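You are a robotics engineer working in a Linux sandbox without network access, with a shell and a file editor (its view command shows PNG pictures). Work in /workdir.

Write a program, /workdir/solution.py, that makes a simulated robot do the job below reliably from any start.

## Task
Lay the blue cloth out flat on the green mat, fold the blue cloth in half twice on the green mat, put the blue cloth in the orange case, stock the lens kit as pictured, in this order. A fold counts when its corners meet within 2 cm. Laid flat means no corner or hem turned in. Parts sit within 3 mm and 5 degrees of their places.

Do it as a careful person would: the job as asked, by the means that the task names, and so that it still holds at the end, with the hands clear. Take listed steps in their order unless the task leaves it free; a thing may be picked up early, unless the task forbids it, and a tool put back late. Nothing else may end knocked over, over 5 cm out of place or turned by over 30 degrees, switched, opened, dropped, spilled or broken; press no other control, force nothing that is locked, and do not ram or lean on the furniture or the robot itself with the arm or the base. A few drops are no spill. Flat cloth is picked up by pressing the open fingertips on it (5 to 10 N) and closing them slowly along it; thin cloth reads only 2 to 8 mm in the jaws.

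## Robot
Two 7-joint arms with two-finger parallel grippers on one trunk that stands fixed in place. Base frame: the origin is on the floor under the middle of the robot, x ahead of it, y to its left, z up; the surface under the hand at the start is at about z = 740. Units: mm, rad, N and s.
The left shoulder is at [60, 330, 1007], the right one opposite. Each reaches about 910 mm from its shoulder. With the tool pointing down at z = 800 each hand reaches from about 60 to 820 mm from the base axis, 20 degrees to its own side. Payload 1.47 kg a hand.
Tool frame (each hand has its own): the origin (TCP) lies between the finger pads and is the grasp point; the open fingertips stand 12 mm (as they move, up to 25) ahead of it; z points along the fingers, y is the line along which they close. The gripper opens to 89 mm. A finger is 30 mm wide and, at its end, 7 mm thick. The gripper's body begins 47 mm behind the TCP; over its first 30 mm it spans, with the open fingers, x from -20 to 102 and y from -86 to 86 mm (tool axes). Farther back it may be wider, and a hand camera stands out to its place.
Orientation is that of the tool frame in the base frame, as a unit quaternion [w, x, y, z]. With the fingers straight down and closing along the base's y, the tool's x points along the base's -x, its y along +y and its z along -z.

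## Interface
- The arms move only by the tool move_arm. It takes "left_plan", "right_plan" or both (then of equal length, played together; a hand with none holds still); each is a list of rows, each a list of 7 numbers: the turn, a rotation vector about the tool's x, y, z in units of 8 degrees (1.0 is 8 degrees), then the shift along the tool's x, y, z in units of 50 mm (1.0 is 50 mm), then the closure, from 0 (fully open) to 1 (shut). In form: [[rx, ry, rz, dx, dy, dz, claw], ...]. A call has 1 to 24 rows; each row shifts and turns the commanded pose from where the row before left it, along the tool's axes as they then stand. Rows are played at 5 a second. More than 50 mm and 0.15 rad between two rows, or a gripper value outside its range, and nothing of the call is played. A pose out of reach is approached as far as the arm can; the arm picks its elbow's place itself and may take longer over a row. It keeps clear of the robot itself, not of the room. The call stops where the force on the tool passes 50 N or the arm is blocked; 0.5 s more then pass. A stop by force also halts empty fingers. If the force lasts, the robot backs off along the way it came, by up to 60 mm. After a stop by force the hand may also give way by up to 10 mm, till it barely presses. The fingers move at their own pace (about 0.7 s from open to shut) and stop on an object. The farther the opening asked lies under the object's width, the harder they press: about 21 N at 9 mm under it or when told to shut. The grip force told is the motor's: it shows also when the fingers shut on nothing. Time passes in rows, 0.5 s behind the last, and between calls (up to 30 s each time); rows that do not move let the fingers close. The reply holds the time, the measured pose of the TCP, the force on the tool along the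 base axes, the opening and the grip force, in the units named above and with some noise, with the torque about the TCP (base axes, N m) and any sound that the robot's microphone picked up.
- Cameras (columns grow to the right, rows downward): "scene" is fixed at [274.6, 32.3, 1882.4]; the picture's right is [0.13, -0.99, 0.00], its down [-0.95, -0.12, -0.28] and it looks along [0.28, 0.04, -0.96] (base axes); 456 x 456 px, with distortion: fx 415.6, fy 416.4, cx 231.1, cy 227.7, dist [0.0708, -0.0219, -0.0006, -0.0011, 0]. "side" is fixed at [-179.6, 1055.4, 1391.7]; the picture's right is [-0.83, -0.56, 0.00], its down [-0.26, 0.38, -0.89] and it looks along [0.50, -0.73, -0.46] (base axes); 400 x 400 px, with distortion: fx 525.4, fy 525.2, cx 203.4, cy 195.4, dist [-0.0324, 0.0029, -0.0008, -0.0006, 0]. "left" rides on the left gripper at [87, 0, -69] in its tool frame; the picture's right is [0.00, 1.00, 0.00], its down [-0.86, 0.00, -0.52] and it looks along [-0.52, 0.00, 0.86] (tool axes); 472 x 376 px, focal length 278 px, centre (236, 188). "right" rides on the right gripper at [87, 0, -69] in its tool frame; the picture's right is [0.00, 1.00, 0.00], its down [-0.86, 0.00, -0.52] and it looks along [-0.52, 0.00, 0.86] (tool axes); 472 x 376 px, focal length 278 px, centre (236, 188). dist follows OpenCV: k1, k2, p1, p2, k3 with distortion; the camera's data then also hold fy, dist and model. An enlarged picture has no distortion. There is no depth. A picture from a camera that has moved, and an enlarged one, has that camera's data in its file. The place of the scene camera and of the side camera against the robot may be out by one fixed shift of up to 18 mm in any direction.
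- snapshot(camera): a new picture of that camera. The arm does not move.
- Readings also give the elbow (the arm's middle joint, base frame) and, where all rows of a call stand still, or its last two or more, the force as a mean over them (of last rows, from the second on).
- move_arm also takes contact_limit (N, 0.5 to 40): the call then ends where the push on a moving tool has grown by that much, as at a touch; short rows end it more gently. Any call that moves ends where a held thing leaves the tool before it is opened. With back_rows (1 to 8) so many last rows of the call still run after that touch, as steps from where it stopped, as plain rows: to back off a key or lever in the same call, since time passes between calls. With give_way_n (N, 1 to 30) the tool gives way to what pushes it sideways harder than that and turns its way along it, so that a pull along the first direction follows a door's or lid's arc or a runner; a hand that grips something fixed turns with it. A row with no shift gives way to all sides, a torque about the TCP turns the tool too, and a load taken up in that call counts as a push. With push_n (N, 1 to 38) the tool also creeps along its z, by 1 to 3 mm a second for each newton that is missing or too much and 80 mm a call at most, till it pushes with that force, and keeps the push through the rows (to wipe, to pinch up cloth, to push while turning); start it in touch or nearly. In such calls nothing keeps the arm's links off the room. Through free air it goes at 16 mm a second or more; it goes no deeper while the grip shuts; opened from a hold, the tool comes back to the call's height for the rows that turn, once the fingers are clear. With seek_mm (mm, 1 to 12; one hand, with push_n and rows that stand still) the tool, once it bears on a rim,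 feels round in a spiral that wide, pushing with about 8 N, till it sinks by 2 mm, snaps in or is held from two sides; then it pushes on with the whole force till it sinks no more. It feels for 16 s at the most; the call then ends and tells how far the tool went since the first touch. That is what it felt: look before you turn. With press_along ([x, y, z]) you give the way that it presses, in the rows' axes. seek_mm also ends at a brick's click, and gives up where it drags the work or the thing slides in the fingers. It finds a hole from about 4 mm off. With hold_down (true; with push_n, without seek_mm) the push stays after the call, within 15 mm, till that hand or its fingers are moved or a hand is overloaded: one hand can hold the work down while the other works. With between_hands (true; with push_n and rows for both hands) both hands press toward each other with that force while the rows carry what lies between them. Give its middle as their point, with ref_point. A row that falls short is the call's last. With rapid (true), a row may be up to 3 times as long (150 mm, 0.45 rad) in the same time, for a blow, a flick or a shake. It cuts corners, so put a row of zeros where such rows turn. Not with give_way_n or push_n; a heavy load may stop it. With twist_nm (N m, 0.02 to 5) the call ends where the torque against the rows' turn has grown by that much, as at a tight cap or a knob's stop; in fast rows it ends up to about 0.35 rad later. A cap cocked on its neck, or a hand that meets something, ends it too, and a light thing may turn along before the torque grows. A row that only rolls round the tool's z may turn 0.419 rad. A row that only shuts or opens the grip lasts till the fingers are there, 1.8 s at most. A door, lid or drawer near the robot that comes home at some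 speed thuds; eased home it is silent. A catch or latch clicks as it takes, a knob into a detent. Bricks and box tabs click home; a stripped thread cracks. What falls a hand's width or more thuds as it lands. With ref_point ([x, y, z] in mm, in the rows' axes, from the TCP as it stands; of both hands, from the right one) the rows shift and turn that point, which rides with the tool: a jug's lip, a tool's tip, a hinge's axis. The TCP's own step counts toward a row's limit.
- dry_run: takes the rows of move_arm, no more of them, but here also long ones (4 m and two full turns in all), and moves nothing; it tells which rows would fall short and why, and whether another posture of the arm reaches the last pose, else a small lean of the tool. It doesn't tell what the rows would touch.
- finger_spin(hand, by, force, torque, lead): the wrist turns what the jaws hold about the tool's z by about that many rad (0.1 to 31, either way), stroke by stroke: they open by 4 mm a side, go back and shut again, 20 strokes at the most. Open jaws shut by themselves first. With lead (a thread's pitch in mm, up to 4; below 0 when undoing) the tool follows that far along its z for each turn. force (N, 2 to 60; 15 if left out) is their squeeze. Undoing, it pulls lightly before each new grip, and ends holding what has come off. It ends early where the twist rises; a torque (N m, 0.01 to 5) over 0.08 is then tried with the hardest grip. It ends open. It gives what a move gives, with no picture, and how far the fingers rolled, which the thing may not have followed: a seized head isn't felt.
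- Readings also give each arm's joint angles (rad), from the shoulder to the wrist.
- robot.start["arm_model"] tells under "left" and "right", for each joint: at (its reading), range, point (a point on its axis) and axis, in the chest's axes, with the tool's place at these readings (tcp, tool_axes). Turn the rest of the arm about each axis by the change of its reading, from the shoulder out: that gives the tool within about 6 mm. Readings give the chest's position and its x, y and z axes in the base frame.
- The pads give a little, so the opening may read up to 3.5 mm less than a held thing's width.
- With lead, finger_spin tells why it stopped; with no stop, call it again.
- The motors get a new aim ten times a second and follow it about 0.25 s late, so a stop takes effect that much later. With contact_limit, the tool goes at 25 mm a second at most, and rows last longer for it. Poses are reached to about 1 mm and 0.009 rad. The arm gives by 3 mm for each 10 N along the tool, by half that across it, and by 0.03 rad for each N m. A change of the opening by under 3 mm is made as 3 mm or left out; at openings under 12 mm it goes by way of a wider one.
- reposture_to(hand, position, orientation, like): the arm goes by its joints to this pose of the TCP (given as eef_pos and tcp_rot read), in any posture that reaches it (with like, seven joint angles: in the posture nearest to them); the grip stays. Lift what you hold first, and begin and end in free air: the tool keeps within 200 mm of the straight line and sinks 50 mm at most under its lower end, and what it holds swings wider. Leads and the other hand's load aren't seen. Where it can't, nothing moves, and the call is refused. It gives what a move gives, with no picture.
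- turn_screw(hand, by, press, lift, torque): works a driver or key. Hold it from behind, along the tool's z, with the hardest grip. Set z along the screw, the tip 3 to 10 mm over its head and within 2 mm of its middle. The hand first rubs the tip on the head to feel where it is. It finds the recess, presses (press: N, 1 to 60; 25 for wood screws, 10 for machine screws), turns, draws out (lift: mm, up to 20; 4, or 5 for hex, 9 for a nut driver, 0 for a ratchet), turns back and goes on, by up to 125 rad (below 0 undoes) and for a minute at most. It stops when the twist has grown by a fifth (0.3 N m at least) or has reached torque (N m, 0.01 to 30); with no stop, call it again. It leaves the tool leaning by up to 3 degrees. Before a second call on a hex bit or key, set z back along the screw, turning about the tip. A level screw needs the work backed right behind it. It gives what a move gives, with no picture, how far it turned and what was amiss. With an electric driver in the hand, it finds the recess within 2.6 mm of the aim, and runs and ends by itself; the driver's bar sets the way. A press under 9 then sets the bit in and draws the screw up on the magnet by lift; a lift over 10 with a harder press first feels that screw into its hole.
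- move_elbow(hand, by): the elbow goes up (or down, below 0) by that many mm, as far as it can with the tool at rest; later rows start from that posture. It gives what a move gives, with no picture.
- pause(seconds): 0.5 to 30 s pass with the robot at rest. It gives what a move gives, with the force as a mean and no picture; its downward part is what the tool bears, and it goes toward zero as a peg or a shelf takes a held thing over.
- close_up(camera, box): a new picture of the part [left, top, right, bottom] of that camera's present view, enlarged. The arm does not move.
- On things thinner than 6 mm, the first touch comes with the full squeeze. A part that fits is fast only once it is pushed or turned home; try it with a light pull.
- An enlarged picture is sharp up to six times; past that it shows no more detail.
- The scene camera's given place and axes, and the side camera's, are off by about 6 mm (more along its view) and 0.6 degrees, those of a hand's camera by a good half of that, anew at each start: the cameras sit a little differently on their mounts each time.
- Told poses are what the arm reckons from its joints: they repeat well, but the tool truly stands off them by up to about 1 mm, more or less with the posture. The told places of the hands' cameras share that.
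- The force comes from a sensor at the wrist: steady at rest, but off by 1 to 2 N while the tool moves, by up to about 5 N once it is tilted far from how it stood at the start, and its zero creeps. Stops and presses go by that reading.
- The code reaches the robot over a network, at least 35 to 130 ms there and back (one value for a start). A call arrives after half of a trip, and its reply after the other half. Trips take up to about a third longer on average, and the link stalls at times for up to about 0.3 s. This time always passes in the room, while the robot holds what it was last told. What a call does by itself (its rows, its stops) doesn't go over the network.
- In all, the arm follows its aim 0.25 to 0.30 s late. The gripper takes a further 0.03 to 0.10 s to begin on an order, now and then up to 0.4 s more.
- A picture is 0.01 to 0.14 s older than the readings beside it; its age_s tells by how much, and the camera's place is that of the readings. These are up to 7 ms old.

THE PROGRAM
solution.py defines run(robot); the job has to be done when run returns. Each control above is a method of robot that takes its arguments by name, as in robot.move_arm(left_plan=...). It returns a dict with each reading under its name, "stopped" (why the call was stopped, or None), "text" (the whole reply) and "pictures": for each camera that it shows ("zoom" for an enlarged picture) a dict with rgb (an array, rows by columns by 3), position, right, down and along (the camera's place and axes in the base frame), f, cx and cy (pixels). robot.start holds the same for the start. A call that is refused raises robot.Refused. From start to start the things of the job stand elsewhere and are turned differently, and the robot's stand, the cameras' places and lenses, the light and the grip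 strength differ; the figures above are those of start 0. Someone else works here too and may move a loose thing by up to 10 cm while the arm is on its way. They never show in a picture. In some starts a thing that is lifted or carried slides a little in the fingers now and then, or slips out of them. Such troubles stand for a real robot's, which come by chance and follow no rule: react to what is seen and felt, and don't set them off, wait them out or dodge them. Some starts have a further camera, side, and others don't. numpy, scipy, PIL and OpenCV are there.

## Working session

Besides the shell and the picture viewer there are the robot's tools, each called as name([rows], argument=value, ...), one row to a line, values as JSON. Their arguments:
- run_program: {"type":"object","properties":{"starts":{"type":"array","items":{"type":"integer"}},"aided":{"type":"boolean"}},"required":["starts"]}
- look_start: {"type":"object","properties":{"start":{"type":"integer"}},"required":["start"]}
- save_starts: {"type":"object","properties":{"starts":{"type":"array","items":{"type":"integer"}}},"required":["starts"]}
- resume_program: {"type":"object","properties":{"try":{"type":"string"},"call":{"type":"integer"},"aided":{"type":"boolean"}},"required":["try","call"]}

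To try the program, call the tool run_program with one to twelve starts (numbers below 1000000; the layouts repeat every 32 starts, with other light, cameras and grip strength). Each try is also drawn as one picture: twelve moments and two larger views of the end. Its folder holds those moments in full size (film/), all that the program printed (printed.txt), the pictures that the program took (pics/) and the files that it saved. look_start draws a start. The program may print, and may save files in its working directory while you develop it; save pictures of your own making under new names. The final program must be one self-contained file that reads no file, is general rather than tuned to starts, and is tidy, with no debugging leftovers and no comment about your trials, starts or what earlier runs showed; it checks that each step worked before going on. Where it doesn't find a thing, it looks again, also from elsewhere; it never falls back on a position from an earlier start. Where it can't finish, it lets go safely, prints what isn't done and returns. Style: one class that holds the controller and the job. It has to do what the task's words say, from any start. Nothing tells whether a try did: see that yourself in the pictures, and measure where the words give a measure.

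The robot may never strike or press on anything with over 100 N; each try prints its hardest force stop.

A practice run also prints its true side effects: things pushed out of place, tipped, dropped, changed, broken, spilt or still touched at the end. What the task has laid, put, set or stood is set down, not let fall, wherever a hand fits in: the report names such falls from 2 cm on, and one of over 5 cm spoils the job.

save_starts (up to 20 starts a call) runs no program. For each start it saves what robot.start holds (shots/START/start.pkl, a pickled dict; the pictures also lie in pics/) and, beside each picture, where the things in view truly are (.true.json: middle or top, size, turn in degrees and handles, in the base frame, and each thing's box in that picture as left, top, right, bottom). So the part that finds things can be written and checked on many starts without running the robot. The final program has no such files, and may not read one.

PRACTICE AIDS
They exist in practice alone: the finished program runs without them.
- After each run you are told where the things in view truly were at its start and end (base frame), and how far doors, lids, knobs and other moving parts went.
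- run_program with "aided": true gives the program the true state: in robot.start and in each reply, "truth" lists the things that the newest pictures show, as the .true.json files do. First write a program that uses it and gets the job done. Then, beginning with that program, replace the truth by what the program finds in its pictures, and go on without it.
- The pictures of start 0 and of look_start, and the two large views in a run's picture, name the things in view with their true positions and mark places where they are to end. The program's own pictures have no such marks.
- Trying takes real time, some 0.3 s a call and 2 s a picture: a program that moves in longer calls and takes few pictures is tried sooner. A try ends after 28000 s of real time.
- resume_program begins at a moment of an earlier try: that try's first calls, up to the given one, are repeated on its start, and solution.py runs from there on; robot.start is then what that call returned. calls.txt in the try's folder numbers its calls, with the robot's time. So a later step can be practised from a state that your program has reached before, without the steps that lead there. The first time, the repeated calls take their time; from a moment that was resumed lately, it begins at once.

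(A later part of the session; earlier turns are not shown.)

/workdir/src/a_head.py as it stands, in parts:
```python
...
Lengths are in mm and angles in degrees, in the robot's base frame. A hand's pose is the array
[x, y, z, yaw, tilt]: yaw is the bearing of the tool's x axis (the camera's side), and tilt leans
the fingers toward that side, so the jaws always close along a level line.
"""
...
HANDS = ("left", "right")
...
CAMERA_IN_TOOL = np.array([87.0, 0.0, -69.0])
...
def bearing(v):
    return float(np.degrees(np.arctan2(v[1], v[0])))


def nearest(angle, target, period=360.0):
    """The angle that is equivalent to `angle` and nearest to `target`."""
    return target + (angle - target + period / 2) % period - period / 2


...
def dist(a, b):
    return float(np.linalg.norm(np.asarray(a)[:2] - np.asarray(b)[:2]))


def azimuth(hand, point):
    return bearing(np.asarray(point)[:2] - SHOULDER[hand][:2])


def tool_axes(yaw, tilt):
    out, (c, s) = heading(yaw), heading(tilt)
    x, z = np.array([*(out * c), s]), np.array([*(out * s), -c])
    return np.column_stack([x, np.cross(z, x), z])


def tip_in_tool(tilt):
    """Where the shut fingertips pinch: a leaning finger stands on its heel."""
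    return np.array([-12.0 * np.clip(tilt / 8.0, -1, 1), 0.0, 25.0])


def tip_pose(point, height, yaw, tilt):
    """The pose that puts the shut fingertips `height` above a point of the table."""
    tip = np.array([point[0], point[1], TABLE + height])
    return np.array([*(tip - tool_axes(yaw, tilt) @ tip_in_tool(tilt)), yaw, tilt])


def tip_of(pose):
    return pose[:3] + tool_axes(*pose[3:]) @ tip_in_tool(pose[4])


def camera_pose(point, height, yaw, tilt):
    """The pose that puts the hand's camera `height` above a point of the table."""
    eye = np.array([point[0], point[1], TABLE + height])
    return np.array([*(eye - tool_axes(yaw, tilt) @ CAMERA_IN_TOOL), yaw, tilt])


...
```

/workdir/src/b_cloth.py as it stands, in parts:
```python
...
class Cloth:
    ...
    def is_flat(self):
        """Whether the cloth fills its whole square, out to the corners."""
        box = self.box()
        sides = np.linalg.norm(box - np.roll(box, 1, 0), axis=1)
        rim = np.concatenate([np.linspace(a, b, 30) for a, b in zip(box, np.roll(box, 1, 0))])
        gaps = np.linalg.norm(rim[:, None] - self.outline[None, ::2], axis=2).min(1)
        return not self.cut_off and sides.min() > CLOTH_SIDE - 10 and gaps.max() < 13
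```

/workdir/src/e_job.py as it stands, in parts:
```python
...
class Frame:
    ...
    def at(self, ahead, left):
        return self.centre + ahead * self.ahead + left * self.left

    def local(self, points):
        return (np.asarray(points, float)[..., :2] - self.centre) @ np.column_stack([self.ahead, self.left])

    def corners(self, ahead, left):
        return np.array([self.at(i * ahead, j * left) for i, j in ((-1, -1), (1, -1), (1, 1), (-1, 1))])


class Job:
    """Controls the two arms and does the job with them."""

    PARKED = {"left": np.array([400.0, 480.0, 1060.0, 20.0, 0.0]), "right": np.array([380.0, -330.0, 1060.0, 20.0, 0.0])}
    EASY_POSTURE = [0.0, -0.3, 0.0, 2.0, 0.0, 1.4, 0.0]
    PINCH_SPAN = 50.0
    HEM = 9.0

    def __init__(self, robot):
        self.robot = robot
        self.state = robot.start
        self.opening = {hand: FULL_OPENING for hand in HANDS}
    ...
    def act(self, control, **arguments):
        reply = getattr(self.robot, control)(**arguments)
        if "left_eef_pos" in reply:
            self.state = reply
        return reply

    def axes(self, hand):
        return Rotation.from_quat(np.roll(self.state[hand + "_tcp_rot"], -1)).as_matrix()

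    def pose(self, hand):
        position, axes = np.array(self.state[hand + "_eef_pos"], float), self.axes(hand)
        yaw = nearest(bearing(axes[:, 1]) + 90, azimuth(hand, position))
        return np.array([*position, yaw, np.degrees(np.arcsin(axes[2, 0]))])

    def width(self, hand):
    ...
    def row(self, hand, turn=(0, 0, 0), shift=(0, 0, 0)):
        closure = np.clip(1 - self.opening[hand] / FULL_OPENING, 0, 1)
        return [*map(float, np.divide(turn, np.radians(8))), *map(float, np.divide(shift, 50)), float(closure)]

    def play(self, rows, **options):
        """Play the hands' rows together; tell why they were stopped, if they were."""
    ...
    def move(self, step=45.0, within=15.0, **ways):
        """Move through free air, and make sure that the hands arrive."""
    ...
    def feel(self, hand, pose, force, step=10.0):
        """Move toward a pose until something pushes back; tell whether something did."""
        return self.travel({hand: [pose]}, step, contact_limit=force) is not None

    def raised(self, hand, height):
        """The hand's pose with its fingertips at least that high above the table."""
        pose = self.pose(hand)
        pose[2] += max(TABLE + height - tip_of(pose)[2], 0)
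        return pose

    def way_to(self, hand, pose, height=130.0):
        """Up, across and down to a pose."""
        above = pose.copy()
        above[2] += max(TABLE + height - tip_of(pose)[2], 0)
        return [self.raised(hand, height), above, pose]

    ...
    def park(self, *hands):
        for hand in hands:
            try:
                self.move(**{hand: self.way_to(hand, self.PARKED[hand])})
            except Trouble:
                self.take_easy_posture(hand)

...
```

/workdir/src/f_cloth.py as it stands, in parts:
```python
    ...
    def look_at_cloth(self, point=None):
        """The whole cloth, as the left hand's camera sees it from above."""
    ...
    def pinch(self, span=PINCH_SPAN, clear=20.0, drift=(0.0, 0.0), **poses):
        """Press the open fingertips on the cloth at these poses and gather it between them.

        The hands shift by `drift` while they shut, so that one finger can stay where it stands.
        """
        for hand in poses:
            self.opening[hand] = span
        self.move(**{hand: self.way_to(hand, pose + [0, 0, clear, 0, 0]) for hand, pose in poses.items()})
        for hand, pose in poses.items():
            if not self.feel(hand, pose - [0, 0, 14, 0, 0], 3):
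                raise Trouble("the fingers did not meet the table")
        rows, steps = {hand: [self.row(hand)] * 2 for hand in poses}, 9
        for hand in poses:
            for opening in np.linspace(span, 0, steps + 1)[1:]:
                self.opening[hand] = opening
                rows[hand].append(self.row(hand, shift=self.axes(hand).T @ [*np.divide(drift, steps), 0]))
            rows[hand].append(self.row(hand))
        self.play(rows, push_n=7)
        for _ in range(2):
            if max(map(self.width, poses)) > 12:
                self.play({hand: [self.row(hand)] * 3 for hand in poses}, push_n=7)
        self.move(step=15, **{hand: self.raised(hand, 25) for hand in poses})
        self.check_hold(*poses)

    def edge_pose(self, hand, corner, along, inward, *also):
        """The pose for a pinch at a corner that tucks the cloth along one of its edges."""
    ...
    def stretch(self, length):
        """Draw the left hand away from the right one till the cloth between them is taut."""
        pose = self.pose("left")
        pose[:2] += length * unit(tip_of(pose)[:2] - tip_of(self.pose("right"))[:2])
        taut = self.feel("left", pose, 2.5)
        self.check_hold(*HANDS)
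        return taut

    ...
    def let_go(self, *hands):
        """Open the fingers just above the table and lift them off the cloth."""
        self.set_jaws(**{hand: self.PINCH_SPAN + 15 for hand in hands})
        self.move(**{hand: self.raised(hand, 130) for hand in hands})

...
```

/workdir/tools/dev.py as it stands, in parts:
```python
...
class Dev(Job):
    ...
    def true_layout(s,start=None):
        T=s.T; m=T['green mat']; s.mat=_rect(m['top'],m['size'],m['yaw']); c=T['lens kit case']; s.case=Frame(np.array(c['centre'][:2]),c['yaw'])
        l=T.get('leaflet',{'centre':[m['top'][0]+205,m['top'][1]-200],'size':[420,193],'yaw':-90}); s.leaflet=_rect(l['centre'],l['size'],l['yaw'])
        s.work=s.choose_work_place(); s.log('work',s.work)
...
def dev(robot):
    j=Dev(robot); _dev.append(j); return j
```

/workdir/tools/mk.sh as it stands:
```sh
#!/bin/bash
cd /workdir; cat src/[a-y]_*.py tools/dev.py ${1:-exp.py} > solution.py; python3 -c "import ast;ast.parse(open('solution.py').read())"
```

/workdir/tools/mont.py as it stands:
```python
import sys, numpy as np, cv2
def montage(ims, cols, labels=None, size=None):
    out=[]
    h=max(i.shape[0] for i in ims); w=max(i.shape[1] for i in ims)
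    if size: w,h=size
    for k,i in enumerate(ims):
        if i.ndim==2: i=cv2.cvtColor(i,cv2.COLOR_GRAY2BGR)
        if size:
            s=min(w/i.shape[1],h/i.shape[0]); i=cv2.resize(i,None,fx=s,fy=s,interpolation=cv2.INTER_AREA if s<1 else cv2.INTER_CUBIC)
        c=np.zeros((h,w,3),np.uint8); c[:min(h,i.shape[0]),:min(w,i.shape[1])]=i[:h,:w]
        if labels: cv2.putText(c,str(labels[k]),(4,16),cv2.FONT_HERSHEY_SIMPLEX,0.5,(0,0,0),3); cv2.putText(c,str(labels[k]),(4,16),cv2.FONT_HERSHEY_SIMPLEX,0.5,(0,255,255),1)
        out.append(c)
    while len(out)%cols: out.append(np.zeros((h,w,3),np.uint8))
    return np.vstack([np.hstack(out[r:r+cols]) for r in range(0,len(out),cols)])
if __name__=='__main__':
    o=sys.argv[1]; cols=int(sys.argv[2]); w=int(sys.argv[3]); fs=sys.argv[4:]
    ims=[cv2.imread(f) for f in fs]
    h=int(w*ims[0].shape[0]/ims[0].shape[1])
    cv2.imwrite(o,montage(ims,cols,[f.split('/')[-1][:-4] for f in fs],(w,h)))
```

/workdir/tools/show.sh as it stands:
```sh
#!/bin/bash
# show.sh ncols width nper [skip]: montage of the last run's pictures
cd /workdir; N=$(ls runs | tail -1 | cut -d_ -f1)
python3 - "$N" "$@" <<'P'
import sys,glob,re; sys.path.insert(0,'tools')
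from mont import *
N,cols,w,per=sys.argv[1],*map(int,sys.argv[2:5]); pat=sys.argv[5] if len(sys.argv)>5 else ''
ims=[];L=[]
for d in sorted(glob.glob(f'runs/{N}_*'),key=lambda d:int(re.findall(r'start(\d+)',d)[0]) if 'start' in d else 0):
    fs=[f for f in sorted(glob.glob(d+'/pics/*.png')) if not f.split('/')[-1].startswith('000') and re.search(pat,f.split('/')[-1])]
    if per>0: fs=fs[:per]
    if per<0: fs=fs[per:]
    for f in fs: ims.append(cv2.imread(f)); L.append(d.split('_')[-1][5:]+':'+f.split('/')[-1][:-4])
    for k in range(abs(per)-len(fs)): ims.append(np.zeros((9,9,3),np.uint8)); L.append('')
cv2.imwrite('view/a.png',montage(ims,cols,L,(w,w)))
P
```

View /workdir/view/a.png

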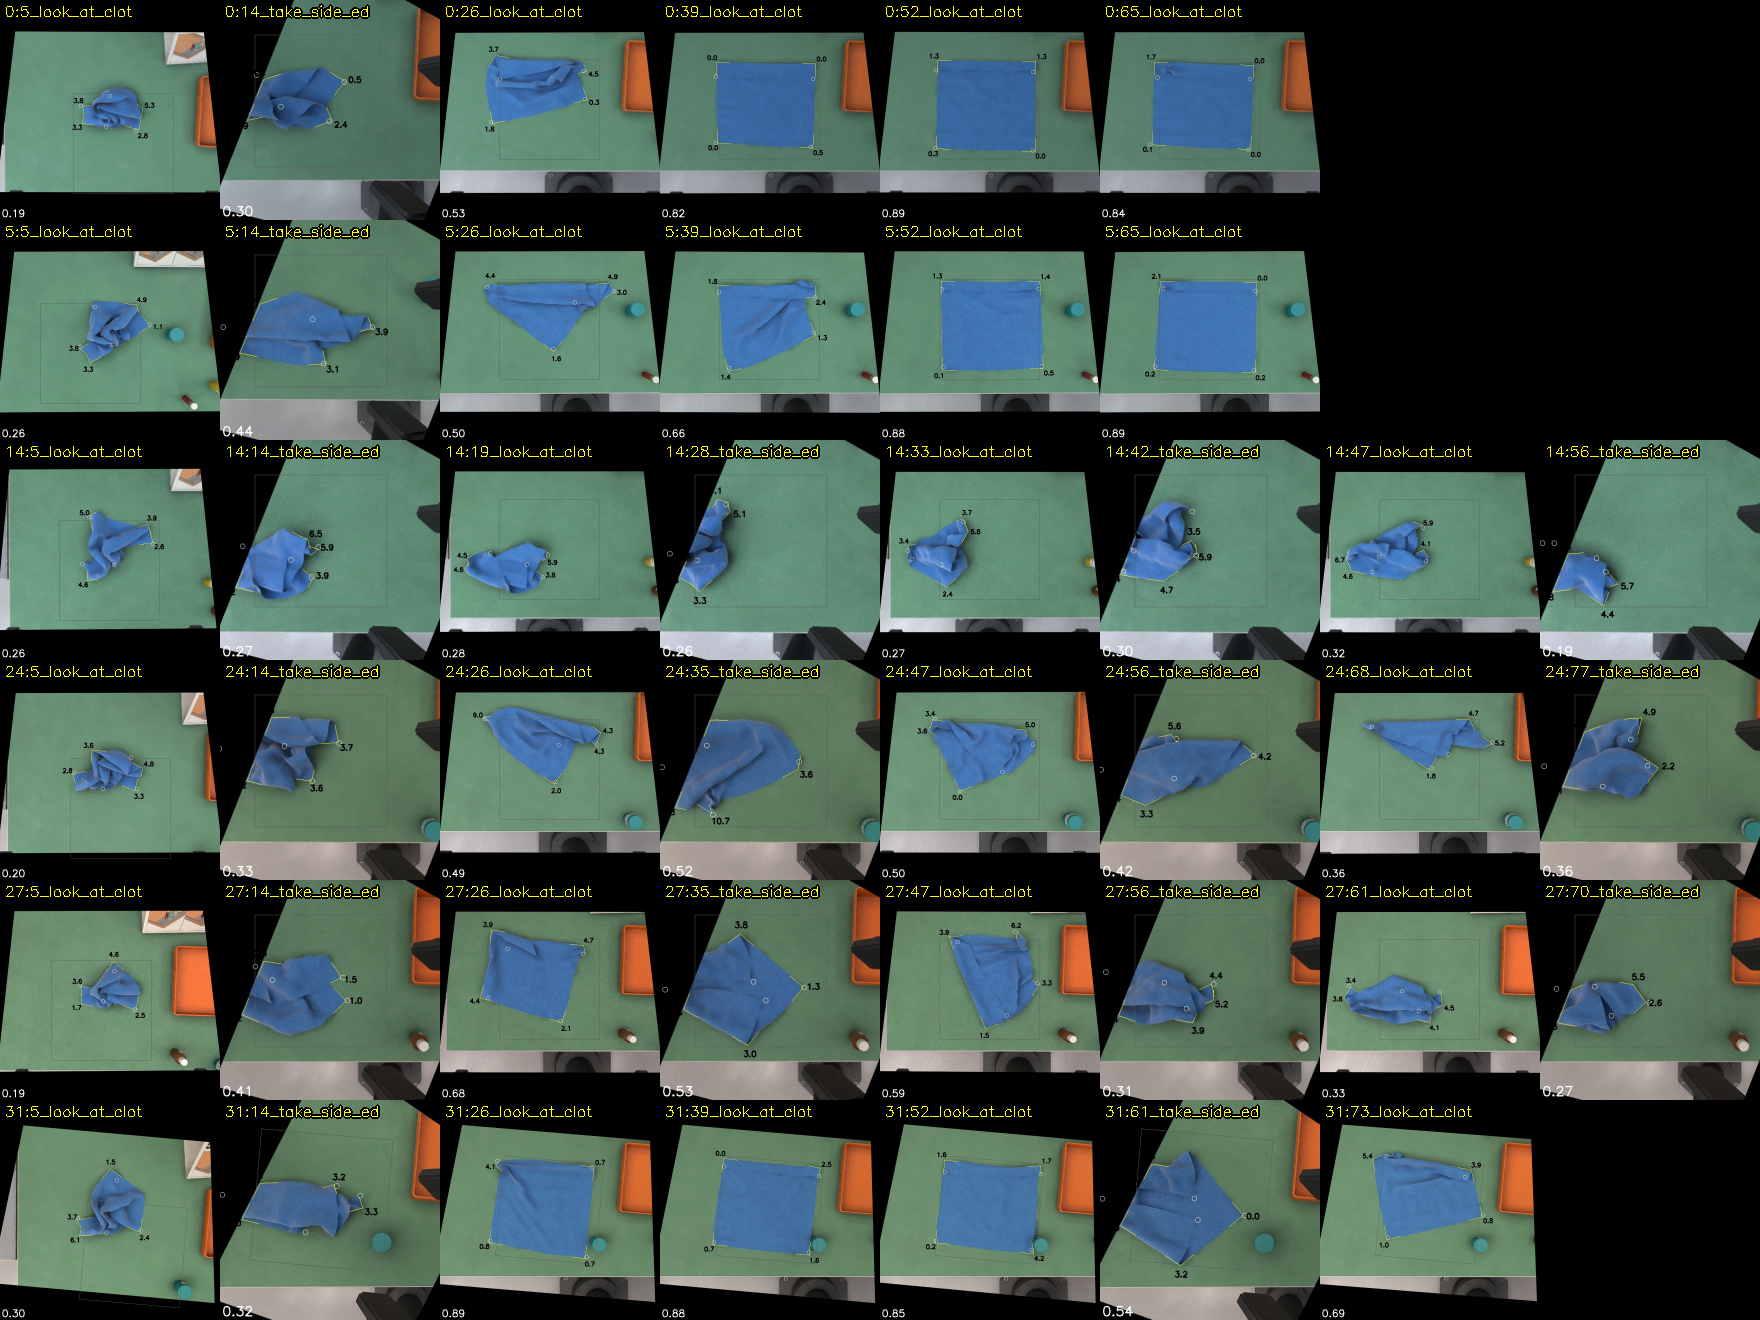

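```bash
cd /workdir && python3 - <<'E'
import re
s=open('src/a_head.py').read()
s=s.replace('''[x, y, z, yaw, tilt]: yaw is the bearing of the tool's x axis (the camera's side), and tilt leans
the fingers toward that side, so the jaws always close along a level line.''','''[x, y, z, yaw, tilt, roll]: yaw is the bearing of the tool's x axis (the camera's side), tilt leans
the fingers toward that side, and roll leans them to the left of it.''')
a=s.index('def tool_axes'); b=s.index('def tip_in_tool')
s=s[:a]+'''def tool_axes(yaw, tilt, roll=0.0):
    return Rotation.from_euler("ZXY", [yaw, roll, -tilt], degrees=True).as_matrix() * [1, -1, -1]


'''+s[b:]
s=s.replace('''def tip_pose(point, height, yaw, tilt):''','''def tip_pose(point, height, yaw, tilt=0.0, roll=0.0):''')
s=s.replace('''(tip - tool_axes(yaw, tilt) @ tip_in_tool(tilt)), yaw, tilt])''','''(tip - tool_axes(yaw, tilt, roll) @ tip_in_tool(tilt)), yaw, tilt, roll])''')
s=s.replace('''@ CAMERA_IN_TOOL), yaw, tilt])''','''@ CAMERA_IN_TOOL), yaw, tilt, 0.0])''')
s=s.replace('''def tip_of(pose):''','''def lifted(pose, height):
    return pose + [0, 0, height, 0, 0, 0]


def tip_of(pose):''')
open('src/a_head.py','w').write(s)
s=open('src/e_job.py').read()
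s=s.replace("1060.0, 20.0, 0.0])","1060.0, 20.0, 0.0, 0.0])")
s=s.replace('''        position, axes = np.array(self.state[hand + "_eef_pos"], float), self.axes(hand)
        yaw = nearest(bearing(axes[:, 1]) + 90, azimuth(hand, position))
        return np.array([*position, yaw, np.degrees(np.arcsin(axes[2, 0]))])
''','''        position = self.state[hand + "_eef_pos"]
        yaw, roll, pitch = Rotation.from_matrix(self.axes(hand) * [1, -1, -1]).as_euler("ZXY", degrees=True)
        return np.array([*position, nearest(yaw, azimuth(hand, position)), -pitch, roll])
''')
open('src/e_job.py','w').write(s)
s=open('src/f_cloth.py').read()
s=s.replace("pose + [0, 0, clear, 0, 0]","lifted(pose, clear)").replace("pose - [0, 0, 14, 0, 0]","lifted(pose, -14)")
open('src/f_cloth.py','w').write(s)
E
cat > exp.py <<'E'
def near(j,cl):
    cs=sorted(cl.corners,key=lambda c:j.work.local(c.point)[0])[:2]; return sorted(cs,key=lambda c:j.work.local(c.point)[1])
def run(robot):
    j=dev(robot); j.act('snapshot',camera='scene'); j.true_layout(); w=j.work; print(w)
    cl=j.look_at_cloth(); R,L=near(j,cl)
    # (i)-type pinch, flip lay
    P={}
    for h,c,al,inw in(('right',R,R.edges[1],R.edges[0]),('left',L,L.edges[0],L.edges[1])):
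        P[h]=tip_pose(c.point+31*al+5*inw,0,nearest(bearing(inw),w.angle),0); P[h][:2]+=10*inw
    j.pinch(**P); span=dist(*map(tip_of,P.values()))-50; side={'right':-100,'left':-100+span-30}
    ps=lambda h,*st:[tip_pose(w.at(a,side[h]),z,w.angle,t) for a,z,t in st]
    j.move(step=30,**{h:ps(h,(-90,320,0),(-220,320,0)) for h in HANDS}); j.stretch(70); side['left']=w.local(tip_of(j.pose('left')))[1]-6
    j.act('snapshot',camera='side')
    j.move(step=25,**{h:ps(h,(-220,300,0),(-100,240,-10),(150,12,-25)) for h in HANDS})
    j.act('snapshot',camera='left'); j.act('snapshot',camera='right')
    j.let_go(*HANDS); j.park('right'); cl=j.look_at_cloth(); print(j.T['blue cloth'])
    R,L=near(j,cl)
    # parallel tuck, laid toward the robot
    P={'right':j.edge_pose('right',R.point,R.edges[1],R.edges[0]),'left':j.edge_pose('left',L.point,L.edges[0],L.edges[1])}
    j.pinch(**P); span=dist(*map(tip_of,P.values())); side={'right':-132,'left':-132+span-25}
    ps=lambda h,*st:[tip_pose(w.at(a,side[h]),z,w.angle+90,P[h][4],r) for a,z,r in st]
    j.move(step=30,**{h:ps(h,(0,280,-15),(190,280,-35)) for h in HANDS}); j.stretch(60); side['left']=w.local(tip_of(j.pose('left')))[1]-6
    j.act('snapshot',camera='side')
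    j.move(step=20,**{h:ps(h,(190,255,-35),(100,215,-35),(-50,60,-20),(-105,8,0)) for h in HANDS})
    j.act('snapshot',camera='left'); j.act('snapshot',camera='right')
    j.let_go(*HANDS); j.park('right'); cl=j.look_at_cloth(); print(j.T['blue cloth'],cl.is_flat())
E
tools/mk.sh; sed -n '50,54p' runs/013_start5/calls.txt; sed -n '50,54p' runs/013_start5/log.txt | cut -c1-100; python3 -c "
import pickle;print([ (s,'side' in pickle.load(open(f'shots/{s}/start.pkl','rb'))['pictures']) for s in (0,5,31,27,24,14)])"
```

```text
50 160.8 s move_arm
51 164.4 s move_arm
52 164.5 s close_up
53 168.8 s move_arm
54 170.7 s move_arm
49 t157 move<let_go<put_cloth_down L[617, 288, 131, 90, 0] F[0, 0, 0] w65.2 R[614, 29, 129, 90, 0] F
50 t161 move<park<put_cloth_down R[382, -330, 296, 20, 0] F[0, 0, 0] w65.2 
51 t164 move<look_down<look_at_cloth L[426, 159, 458, 0, 19] F[0, 0, 0] w88.7 
52 close_up [[380, 5, 741], [378, 299, 747], [611, 305, 741], [612, 14, 742]] 0.88 747.0
53 t169 move<pinch<open_cloth L[399, 282, 19, 91, 0] F[1, 0, -1] w50.0 R[407, 19, 21, 91, 0] F[0, 0,
[(0, True), (5, True), (31, True), (27, True), (24, True), (14, True)]
```

resume_program(try="013_start5", call=51, aided=true)

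```text
start 5: the program crashed; ended at 196 s after 12 calls; force stops 0; side effects: lk cloth is still touched; picture: runs/014_start5/film.png
truly, at the start (base frame, mm): blue cloth middle [560.0, 102.0, 763.0], its own corners [[509.0, 191.0, 744.0], [515.0, 95.0, 740.0], [576.0, -18.0, 741.0], [629.0, 146.0, 740.0]], 26% lying open; green mat top [625.0, 5.0, 740.0], turned 90.0 degrees; orange case top [594.0, -306.0, 744.0], turned 81.0 degrees; lens kit case middle [588.0, -344.0, 754.0], turned -99.0 degrees; lens fluid bottle middle [379.0, -378.0, 778.0], turned -163.0 degrees; swab tube middle [401.0, -202.0, 781.0], turned -69.0 degrees; tissue pot middle [550.0, -80.0, 763.0], turned 4.0 degrees; pen torch middle [362.0, -118.0, 772.0], turned -86.0 degrees; pocket microscope middle [414.0, -442.0, 764.0], turned 95.0 degrees
truly, at the end (base frame, mm): blue cloth middle [505.0, 178.0, 758.0], its own corners [[555.0, 60.0, 819.0], [564.0, 288.0, 792.0], [413.0, 343.0, 741.0], [351.0, 53.0, 741.0]], 71% lying open; green mat top [625.0, 5.0, 740.0], turned 90.0 degrees; orange case top [594.0, -306.0, 744.0], turned 81.0 degrees; lens kit case middle [588.0, -344.0, 754.0], turned -99.0 degrees; lens fluid bottle middle [379.0, -378.0, 778.0], turned -163.0 degrees; swab tube middle [401.0, -202.0, 781.0], turned -69.0 degrees; tissue pot middle [550.0, -80.0, 763.0], turned 4.0 degrees; pen torch middle [362.0, -118.0, 772.0], turned -86.0 degrees; pocket microscope middle [414.0, -442.0, 764.0], turned 95.0 degrees; leaflet middle [842.0, -180.0, 873.0], turned -91.0 degrees; burnt lens middle [685.0, 640.0, 755.0], turned 90.0 degrees; lens coaster middle [685.0, 640.0, 743.0], turned -90.0 degrees
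Frame(centre=array([490., 160.]), angle=0)
Traceback (most recent call last):
  File "solution.py", line 739, in run
    j.move(step=25,**{h:ps(h,(-220,300,0),(-100,240,-10),(150,12,-25)) for h in HANDS})
    ~~~~~~^^^^^^^^^^^^^^^^^^^^^^^^^^^^^^^^^^^^^^^^^^^^^^^^^^^^^^^^^^^^^^^^^^^^^^^^^^^^^
  File "solution.py", line 378, in move
    raise Trouble(f"the {hand} hand did not get to {way[-1, :3].round()}")
<run_path>.Trouble: the left hand did not get to [640. 281. 780.]
```

```bash
cd /workdir && tools/show.sh 4 420 0 'left|right|side|zoom' && D=$(ls -d runs/* | tail -1) && cut -c1-150 $D/log.txt | tail -32
```

```text
1 snapshot [[380, 5, 741], [378, 299, 747], [611, 305, 741], [612, 14, 742]] 0.88 747.0
work Frame(centre=array([490., 160.]), angle=0)
2 t166 move<look_down<look_at_cloth L[428, 160, 459, 0, 19, 0] F[0, 0, 0] w88.7 
3 close_up [[380, 5, 741], [378, 299, 747], [611, 305, 741], [612, 14, 742]] 0.88 747.0
4 t170 move<pinch L[381, 269, 19, 1, 0, 0] F[0, 0, 0] w50.0 R[389, 33, 21, 2, 0, 0] F[0, 0, 0] w50.4 
5 t172 feel<pinch R[388, 32, -1, 2, 0, 0] F[0, 0, 1] w50.4 stopped in row 4 (right hand): the force on the tool changed by as much as was asked; the c
6 t174 feel<pinch L[382, 270, -1, 1, 0, 0] F[0, 0, 1] w50.0 stopped in row 4 (left hand): the force on the tool changed by as much as was asked; the c
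7 t182 pinch L[383, 268, 1, 1, 0, 0] F[0, -4, 2] w5.6 R[389, 36, 0, 2, 0, 1] F[-1, 2, 8] w2.0 
8 t183 move<pinch L[381, 267, 21, 1, 0, 0] F[0, -5, 0] w5.9 R[388, 36, 22, 2, 0, 0] F[0, 6, 0] w2.0 
9 t187 move L[271, 220, 320, 0, 0, 0] F[1, 0, 0] w2.0 R[272, 59, 319, 0, 0, 0] F[0, 0, 0] w1.6 
10 t191 feel<stretch L[271, 287, 320, 0, 0, 0] F[0, -1, 0] w2.0 stopped in row 8 (left hand): the force on the tool changed by as much as was asked; t
11 snapshot [[263, 60, 1060], [265, 293, 1044], [304, 350, 816], [303, 57, 789]] 0.16 1072.0
12 t195 move L[586, 280, 59, 0, -22, 0] F[0, 0, 0] w2.0 R[574, 60, 71, 0, -21, 0] F[0, 0, 0] w1.6 
```

View /workdir/view/a.png

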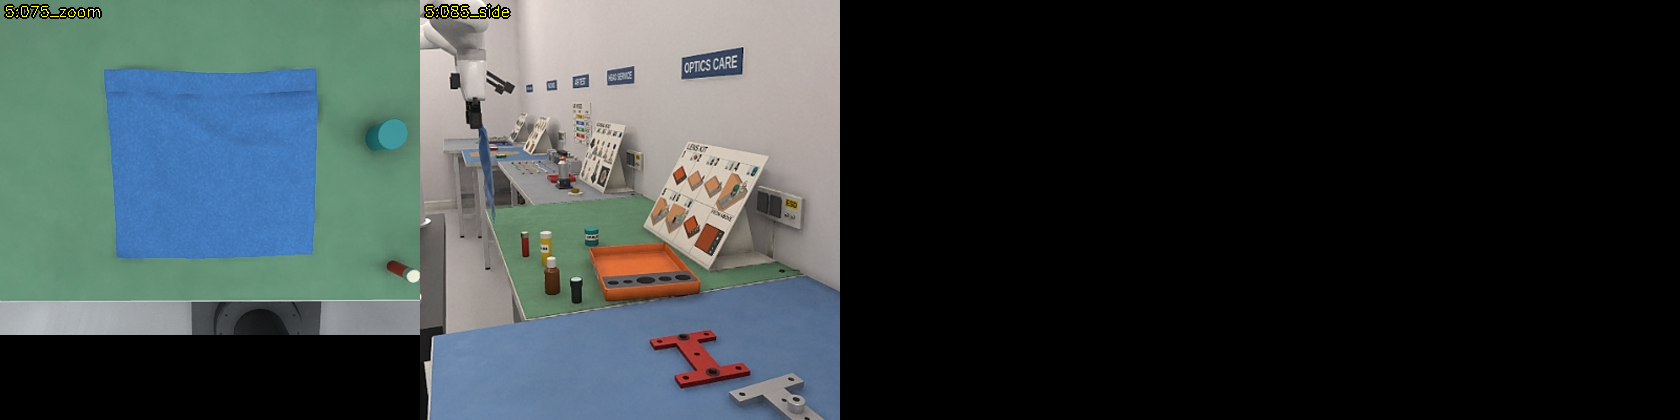

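```bash
cd /workdir && sed -i 's/(-100,240,-10),(150,12,-25)/(-100,240,0),(140,15,0)/' exp.py && tools/mk.sh
```

```text
(no output)
```

resume_program(try="013_start5", call=51, aided=true)

```text
start 5: the program ran to its end; ended at 250 s after 35 calls; force stops 0; side effects: none; picture: runs/015_start5/film.png
truly, at the start (base frame, mm): blue cloth middle [560.0, 102.0, 763.0], its own corners [[509.0, 191.0, 744.0], [515.0, 95.0, 740.0], [576.0, -18.0, 741.0], [629.0, 146.0, 740.0]], 26% lying open; green mat top [625.0, 5.0, 740.0], turned 90.0 degrees; orange case top [594.0, -306.0, 744.0], turned 81.0 degrees; lens kit case middle [588.0, -344.0, 754.0], turned -99.0 degrees; lens fluid bottle middle [379.0, -378.0, 778.0], turned -163.0 degrees; swab tube middle [401.0, -202.0, 781.0], turned -69.0 degrees; tissue pot middle [550.0, -80.0, 763.0], turned 4.0 degrees; pen torch middle [362.0, -118.0, 772.0], turned -86.0 degrees; pocket microscope middle [414.0, -442.0, 764.0], turned 95.0 degrees
truly, at the end (base frame, mm): blue cloth middle [495.0, 159.0, 744.0], its own corners [[632.0, 22.0, 762.0], [637.0, 304.0, 741.0], [395.0, 305.0, 741.0], [388.0, 15.0, 741.0]], 88% lying open; green mat top [625.0, 5.0, 740.0], turned 90.0 degrees; orange case top [594.0, -306.0, 744.0], turned 81.0 degrees; lens kit case middle [588.0, -344.0, 754.0], turned -99.0 degrees; lens fluid bottle middle [379.0, -378.0, 778.0], turned -163.0 degrees; swab tube middle [401.0, -202.0, 781.0], turned -69.0 degrees; tissue pot middle [550.0, -80.0, 763.0], turned 4.0 degrees; pen torch middle [362.0, -118.0, 772.0], turned -86.0 degrees; pocket microscope middle [414.0, -442.0, 764.0], turned 95.0 degrees
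Frame(centre=array([490., 160.]), angle=0)
{'name': 'blue cloth', 'centre': [546.0, 180.0, 742.0], 'corners': [[404.0, 40.0, 741.0], [656.0, 40.0, 742.0], [651.0, 315.0, 742.0], [414.0, 337.0, 741.0]], 'top_z': 760.0, 'own_corners': [[621.0, 42.0, 749.0], [619.0, 307.0, 743.0], [414.0, 337.0, 741.0], [404.0, 40.0, 741.0]], 'lies_open': 0.84}
{'name': 'blue cloth', 'centre': [495.0, 159.0, 744.0], 'corners': [[373.0, 307.0, 755.0], [383.0, 14.0, 753.0], [632.0, 22.0, 762.0], [637.0, 304.0, 741.0]], 'top_z': 770.0, 'own_corners': [[632.0, 22.0, 762.0], [637.0, 304.0, 741.0], [395.0, 305.0, 741.0], [388.0, 15.0, 741.0]], 'lies_open': 0.88} False
```

```bash
cd /workdir && tools/show.sh 4 420 0 'left|right|side|zoom' && D=$(ls -d runs/* | tail -1) && cut -c1-150 $D/log.txt | tail -22
```

```text
14 snapshot [[622, 60, 756], [622, 290, 744], [414, 337, 741], [404, 39, 741]] 0.83 765.0
15 t200 set_jaws<let_go L[629, 278, 14, 0, 0, 0] F[0, 0, 0] w65.2 R[630, 60, 15, 0, 0, 0] F[0, 0, 0] w65.2 
16 t202 move<let_go L[630, 278, 130, 0, 0, 0] F[0, 0, 0] w65.2 R[629, 60, 130, 0, 0, 0] F[0, 0, 0] w65.2 
17 t206 move<park R[380, -329, 296, 20, 0, 0] F[0, 0, 0] w65.2 
18 t209 move<look_down<look_at_cloth L[426, 160, 460, 0, 19, 0] F[0, 0, 0] w88.7 
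19 close_up [[621, 42, 749], [619, 307, 743], [414, 337, 741], [404, 40, 741]] 0.84 760.0
20 t214 move<pinch L[439, 320, 19, 88, 0, 0] F[0, 1, 0] w50.0 R[430, 53, 19, 89, 0, 0] F[0, 0, 0] w50.0 
21 t216 feel<pinch R[430, 53, -1, 88, 0, 0] F[0, 0, 2] w50.0 stopped in row 4 (right hand): the force on the tool changed by as much as was asked; the
22 t218 feel<pinch L[439, 319, 0, 88, 0, 0] F[0, 0, 0] w50.0 stopped in row 4 (left hand): the force on the tool changed by as much as was asked; the 
23 t226 pinch L[441, 319, 1, 88, 0, 0] F[1, -1, 7] w5.6 R[432, 54, 0, 89, 0, 0] F[0, 0, 7] w2.0 
24 t227 move<pinch L[439, 320, 21, 88, 0, 0] F[0, 0, 0] w2.0 R[431, 53, 21, 89, 0, 0] F[0, 0, 0] w2.0 
25 t232 move L[680, 269, 280, 90, 0, -35] F[0, 0, -1] w2.0 R[679, 27, 281, 90, 0, -35] F[0, 1, 0] w2.0 
26 t234 feel<stretch L[679, 299, 280, 90, 0, -35] F[0, -1, -1] w2.0 stopped in row 4 (left hand): the force on the tool changed by as much as was aske
27 snapshot [[703, 24, 778], [706, 300, 775], [683, 315, 1003], [683, 17, 1006]] 0.09 1033.0
28 t239 move L[385, 293, 8, 90, 0, 0] F[0, 0, 0] w2.0 R[385, 27, 10, 90, 0, 0] F[0, 0, 4] w2.0 
29 snapshot [[632, 22, 762], [637, 304, 741], [398, 307, 741], [389, 15, 740]] 0.87 768.0
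30 snapshot [[632, 22, 762], [637, 304, 741], [398, 307, 741], [389, 15, 740]] 0.87 768.0
31 t241 set_jaws<let_go L[386, 292, 8, 90, 0, 0] F[1, 0, 0] w65.2 R[385, 26, 9, 90, 0, 0] F[0, 0, 0] w65.2 
32 t242 move<let_go L[385, 292, 129, 90, 0, 0] F[0, 0, 0] w65.2 R[385, 26, 130, 90, 0, 0] F[0, 0, 0] w65.2 
33 t246 move<park R[380, -329, 296, 20, 0, 0] F[0, 0, 0] w65.2 
34 t249 move<look_down<look_at_cloth L[427, 159, 459, 0, 19, 0] F[1, 0, -1] w88.7 
35 close_up [[632, 22, 762], [637, 304, 741], [395, 305, 741], [388, 15, 741]] 0.88 770.0
```

View /workdir/view/a.png

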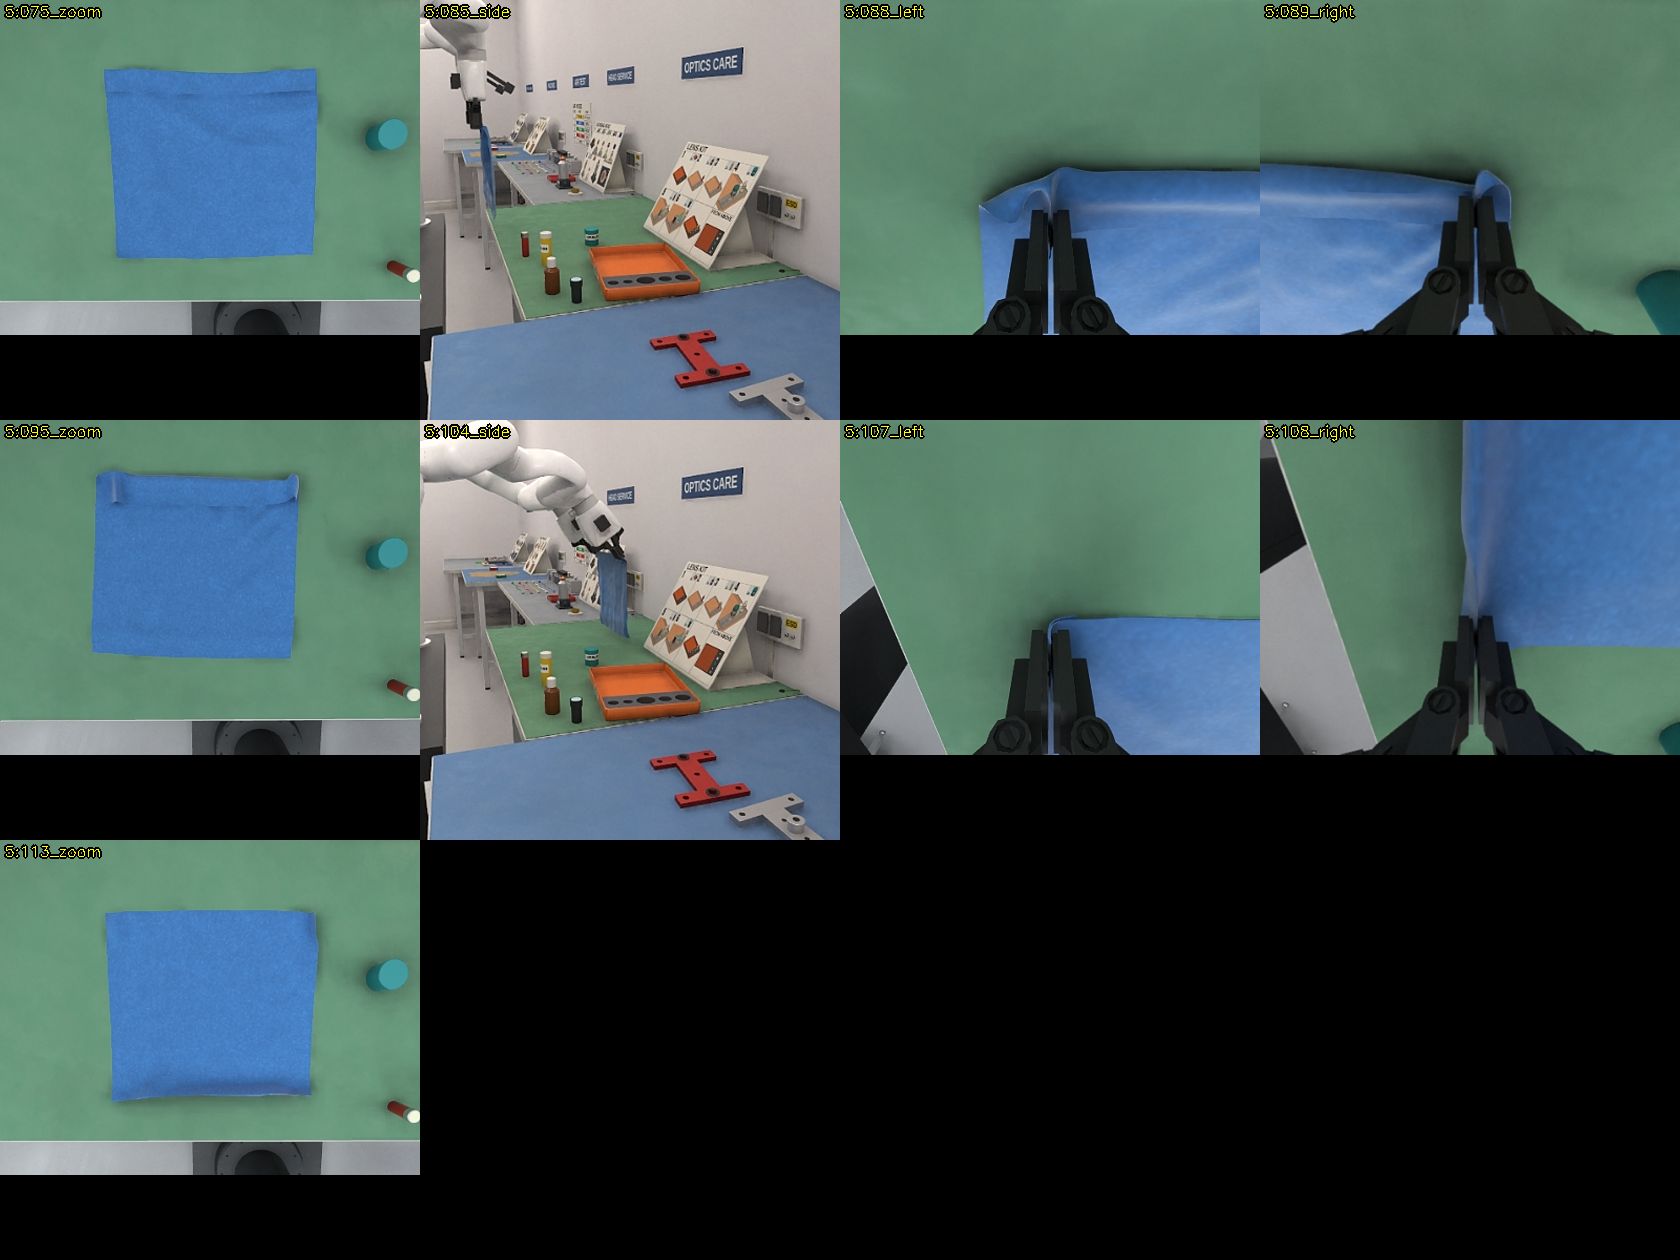

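```bash
cd /workdir && cat > exp.py <<'E'
def near(j,cl,far=False):
    cs=sorted(cl.corners[:4],key=lambda c:j.work.local(c.point)[0]*(-1 if far else 1))[:2]; return sorted(cs,key=lambda c:j.work.local(c.point)[1])
def stroke(j,P,shift,force=3,n=8):
    for h in P: j.opening[h]=0
    j.move(**{h:j.way_to(h,lifted(p,25)) for h,p in P.items()})
    for h,p in P.items(): j.feel(h,lifted(p,-12),2)
    j.play({h:[j.row(h)]*2+[j.row(h,shift=j.axes(h).T@[*(np.array(shift[h])/n),0])]*n for h in P},push_n=force)
    for h in P: j.act('snapshot',camera=h)
    j.move(**{h:j.raised(h,130) for h in P})
def run(robot):
    j=dev(robot); j.act('snapshot',camera='scene'); j.true_layout(); w=j.work
    stroke(j,{'right':tip_pose([622,45],0,90),'left':tip_pose([621,275],0,90)},{'right':[70,0],'left':[70,0]})
    j.park('right'); cl=j.look_at_cloth(); print(j.T['blue cloth']); R,L=near(j,cl)
    P={'right':j.edge_pose('right',R.point,R.edges[1],R.edges[0]),'left':j.edge_pose('left',L.point,L.edges[0],L.edges[1])}
    j.pinch(**P); span=dist(*map(tip_of,P.values())); side={'right':-132,'left':-132+span-25}
    ps=lambda h,*st:[tip_pose(w.at(a,side[h]),z,w.angle+90,P[h][4],r) for a,z,r in st]
    j.move(step=30,**{h:ps(h,(0,280,-15),(190,280,-35)) for h in HANDS}); j.stretch(60); side['left']=w.local(tip_of(j.pose('left')))[1]-6
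    j.move(step=20,**{h:ps(h,(190,255,-35),(100,215,-35),(-50,70,-20),(-105,45,0)) for h in HANDS})
    j.opening={h:89 for h in HANDS}
    j.move(step=10,**{h:ps(h,(-105,45,0),(-135,45,0)) for h in HANDS})
    j.move(**{h:j.raised(h,130) for h in HANDS}); j.park('right'); cl=j.look_at_cloth(); print(j.T['blue cloth'],cl.is_flat())
    R,L=near(j,cl,True)
    stroke(j,{h:tip_pose(c.point+38*c.inward,0,90) for h,c in(('right',R),('left',L))},{'right':[55,-4],'left':[55,4]})
    j.park('right'); cl=j.look_at_cloth(); print(j.T['blue cloth'],cl.is_flat())
E
tools/mk.sh
```

```text
(no output)
```

resume_program(try="013_start5", call=51, aided=true)

```text
start 5: the program crashed; ended at 178 s after 8 calls; force stops 0; side effects: none; picture: runs/016_start5/film.png
truly, at the start (base frame, mm): blue cloth middle [560.0, 102.0, 763.0], its own corners [[509.0, 191.0, 744.0], [515.0, 95.0, 740.0], [576.0, -18.0, 741.0], [629.0, 146.0, 740.0]], 26% lying open; green mat top [625.0, 5.0, 740.0], turned 90.0 degrees; orange case top [594.0, -306.0, 744.0], turned 81.0 degrees; lens kit case middle [588.0, -344.0, 754.0], turned -99.0 degrees; lens fluid bottle middle [379.0, -378.0, 778.0], turned -163.0 degrees; swab tube middle [401.0, -202.0, 781.0], turned -69.0 degrees; tissue pot middle [550.0, -80.0, 763.0], turned 4.0 degrees; pen torch middle [362.0, -118.0, 772.0], turned -86.0 degrees; pocket microscope middle [414.0, -442.0, 764.0], turned 95.0 degrees
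truly, at the end (base frame, mm): blue cloth middle [572.0, 157.0, 741.0], its own corners [[429.0, 11.0, 741.0], [433.0, 304.0, 747.0], [670.0, 306.0, 741.0], [664.0, 11.0, 742.0]], 90% lying open; green mat top [625.0, 5.0, 740.0], turned 90.0 degrees; orange case top [594.0, -306.0, 744.0], turned 81.0 degrees; lens kit case middle [588.0, -344.0, 754.0], turned -99.0 degrees; lens fluid bottle middle [379.0, -378.0, 778.0], turned -163.0 degrees; swab tube middle [401.0, -202.0, 781.0], turned -69.0 degrees; tissue pot middle [550.0, -80.0, 763.0], turned 4.0 degrees; pen torch middle [362.0, -118.0, 772.0], turned -86.0 degrees; pocket microscope middle [414.0, -442.0, 764.0], turned 95.0 degrees; leaflet middle [842.0, -180.0, 873.0], turned -91.0 degrees; burnt lens middle [685.0, 640.0, 755.0], turned 90.0 degrees; lens coaster middle [685.0, 640.0, 743.0], turned -90.0 degrees
Traceback (most recent call last):
  File "solution.py", line 737, in run
    stroke(j,{'right':tip_pose([622,45],0,90),'left':tip_pose([621,275],0,90)},{'right':[70,0],'left':[70,0]})
    ~~~~~~^^^^^^^^^^^^^^^^^^^^^^^^^^^^^^^^^^^^^^^^^^^^^^^^^^^^^^^^^^^^^^^^^^^^^^^^^^^^^^^^^^^^^^^^^^^^^^^^^^^^
  File "solution.py", line 734, in stroke
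    j.move(**{h:j.raised(h,130) for h in P})
    ~~~~~~^^^^^^^^^^^^^^^^^^^^^^^^^^^^^^^^^^
  File "solution.py", line 378, in move
    raise Trouble(f"the {hand} hand did not get to {way[-1, :3].round()}")
<run_path>.Trouble: the right hand did not get to [682.  45. 895.]
```

```bash
cd /workdir && tools/show.sh 4 400 0 'left|right|side|zoom' && D=$(ls -d runs/* | tail -1) && grep stroke $D/log.txt | cut -c1-150
```

```text
(no output)
```

View /workdir/view/a.png

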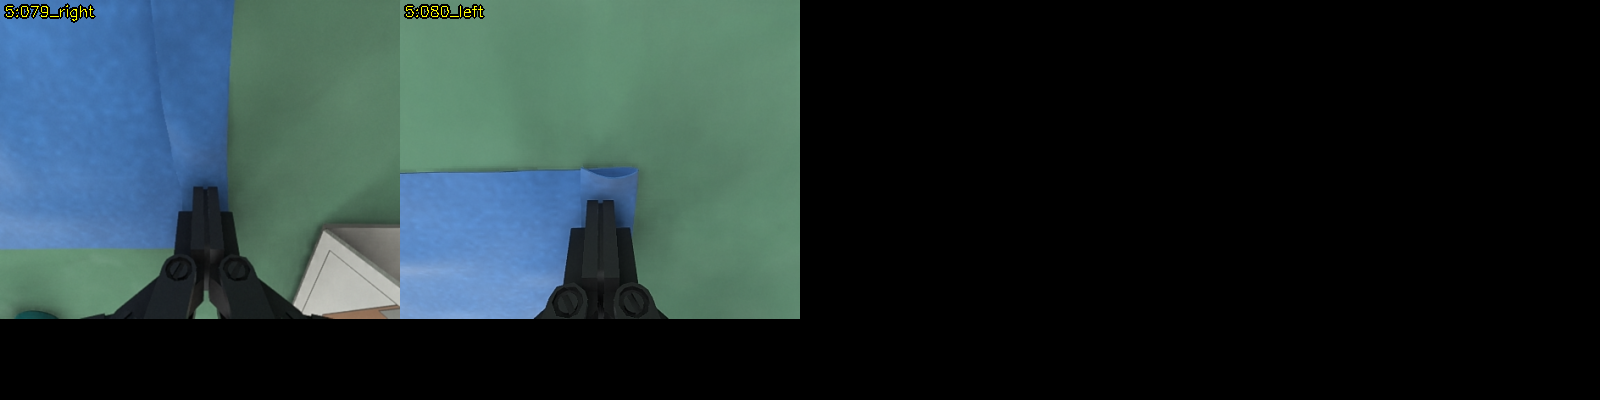

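```bash
cd /workdir && python3 - <<'E'
s=open('exp.py').read()
s=s.replace("""    stroke(j,{'right':tip_pose([622,45],0,90),'left':tip_pose([621,275],0,90)},{'right':[70,0],'left':[70,0]})
    j.park('right'); cl""","    cl")
s=s.replace("{h:tip_pose(c.point+38*c.inward,0,90) for","{h:tip_pose(c.point+38*c.inward,0,90,25*(h=='right')) for").replace("{'right':[55,-4],'left':[55,4]}","{'right':[70,-4],'left':[70,4]}")
open('exp.py','w').write(s)
E
tools/mk.sh
```

```text
(no output)
```

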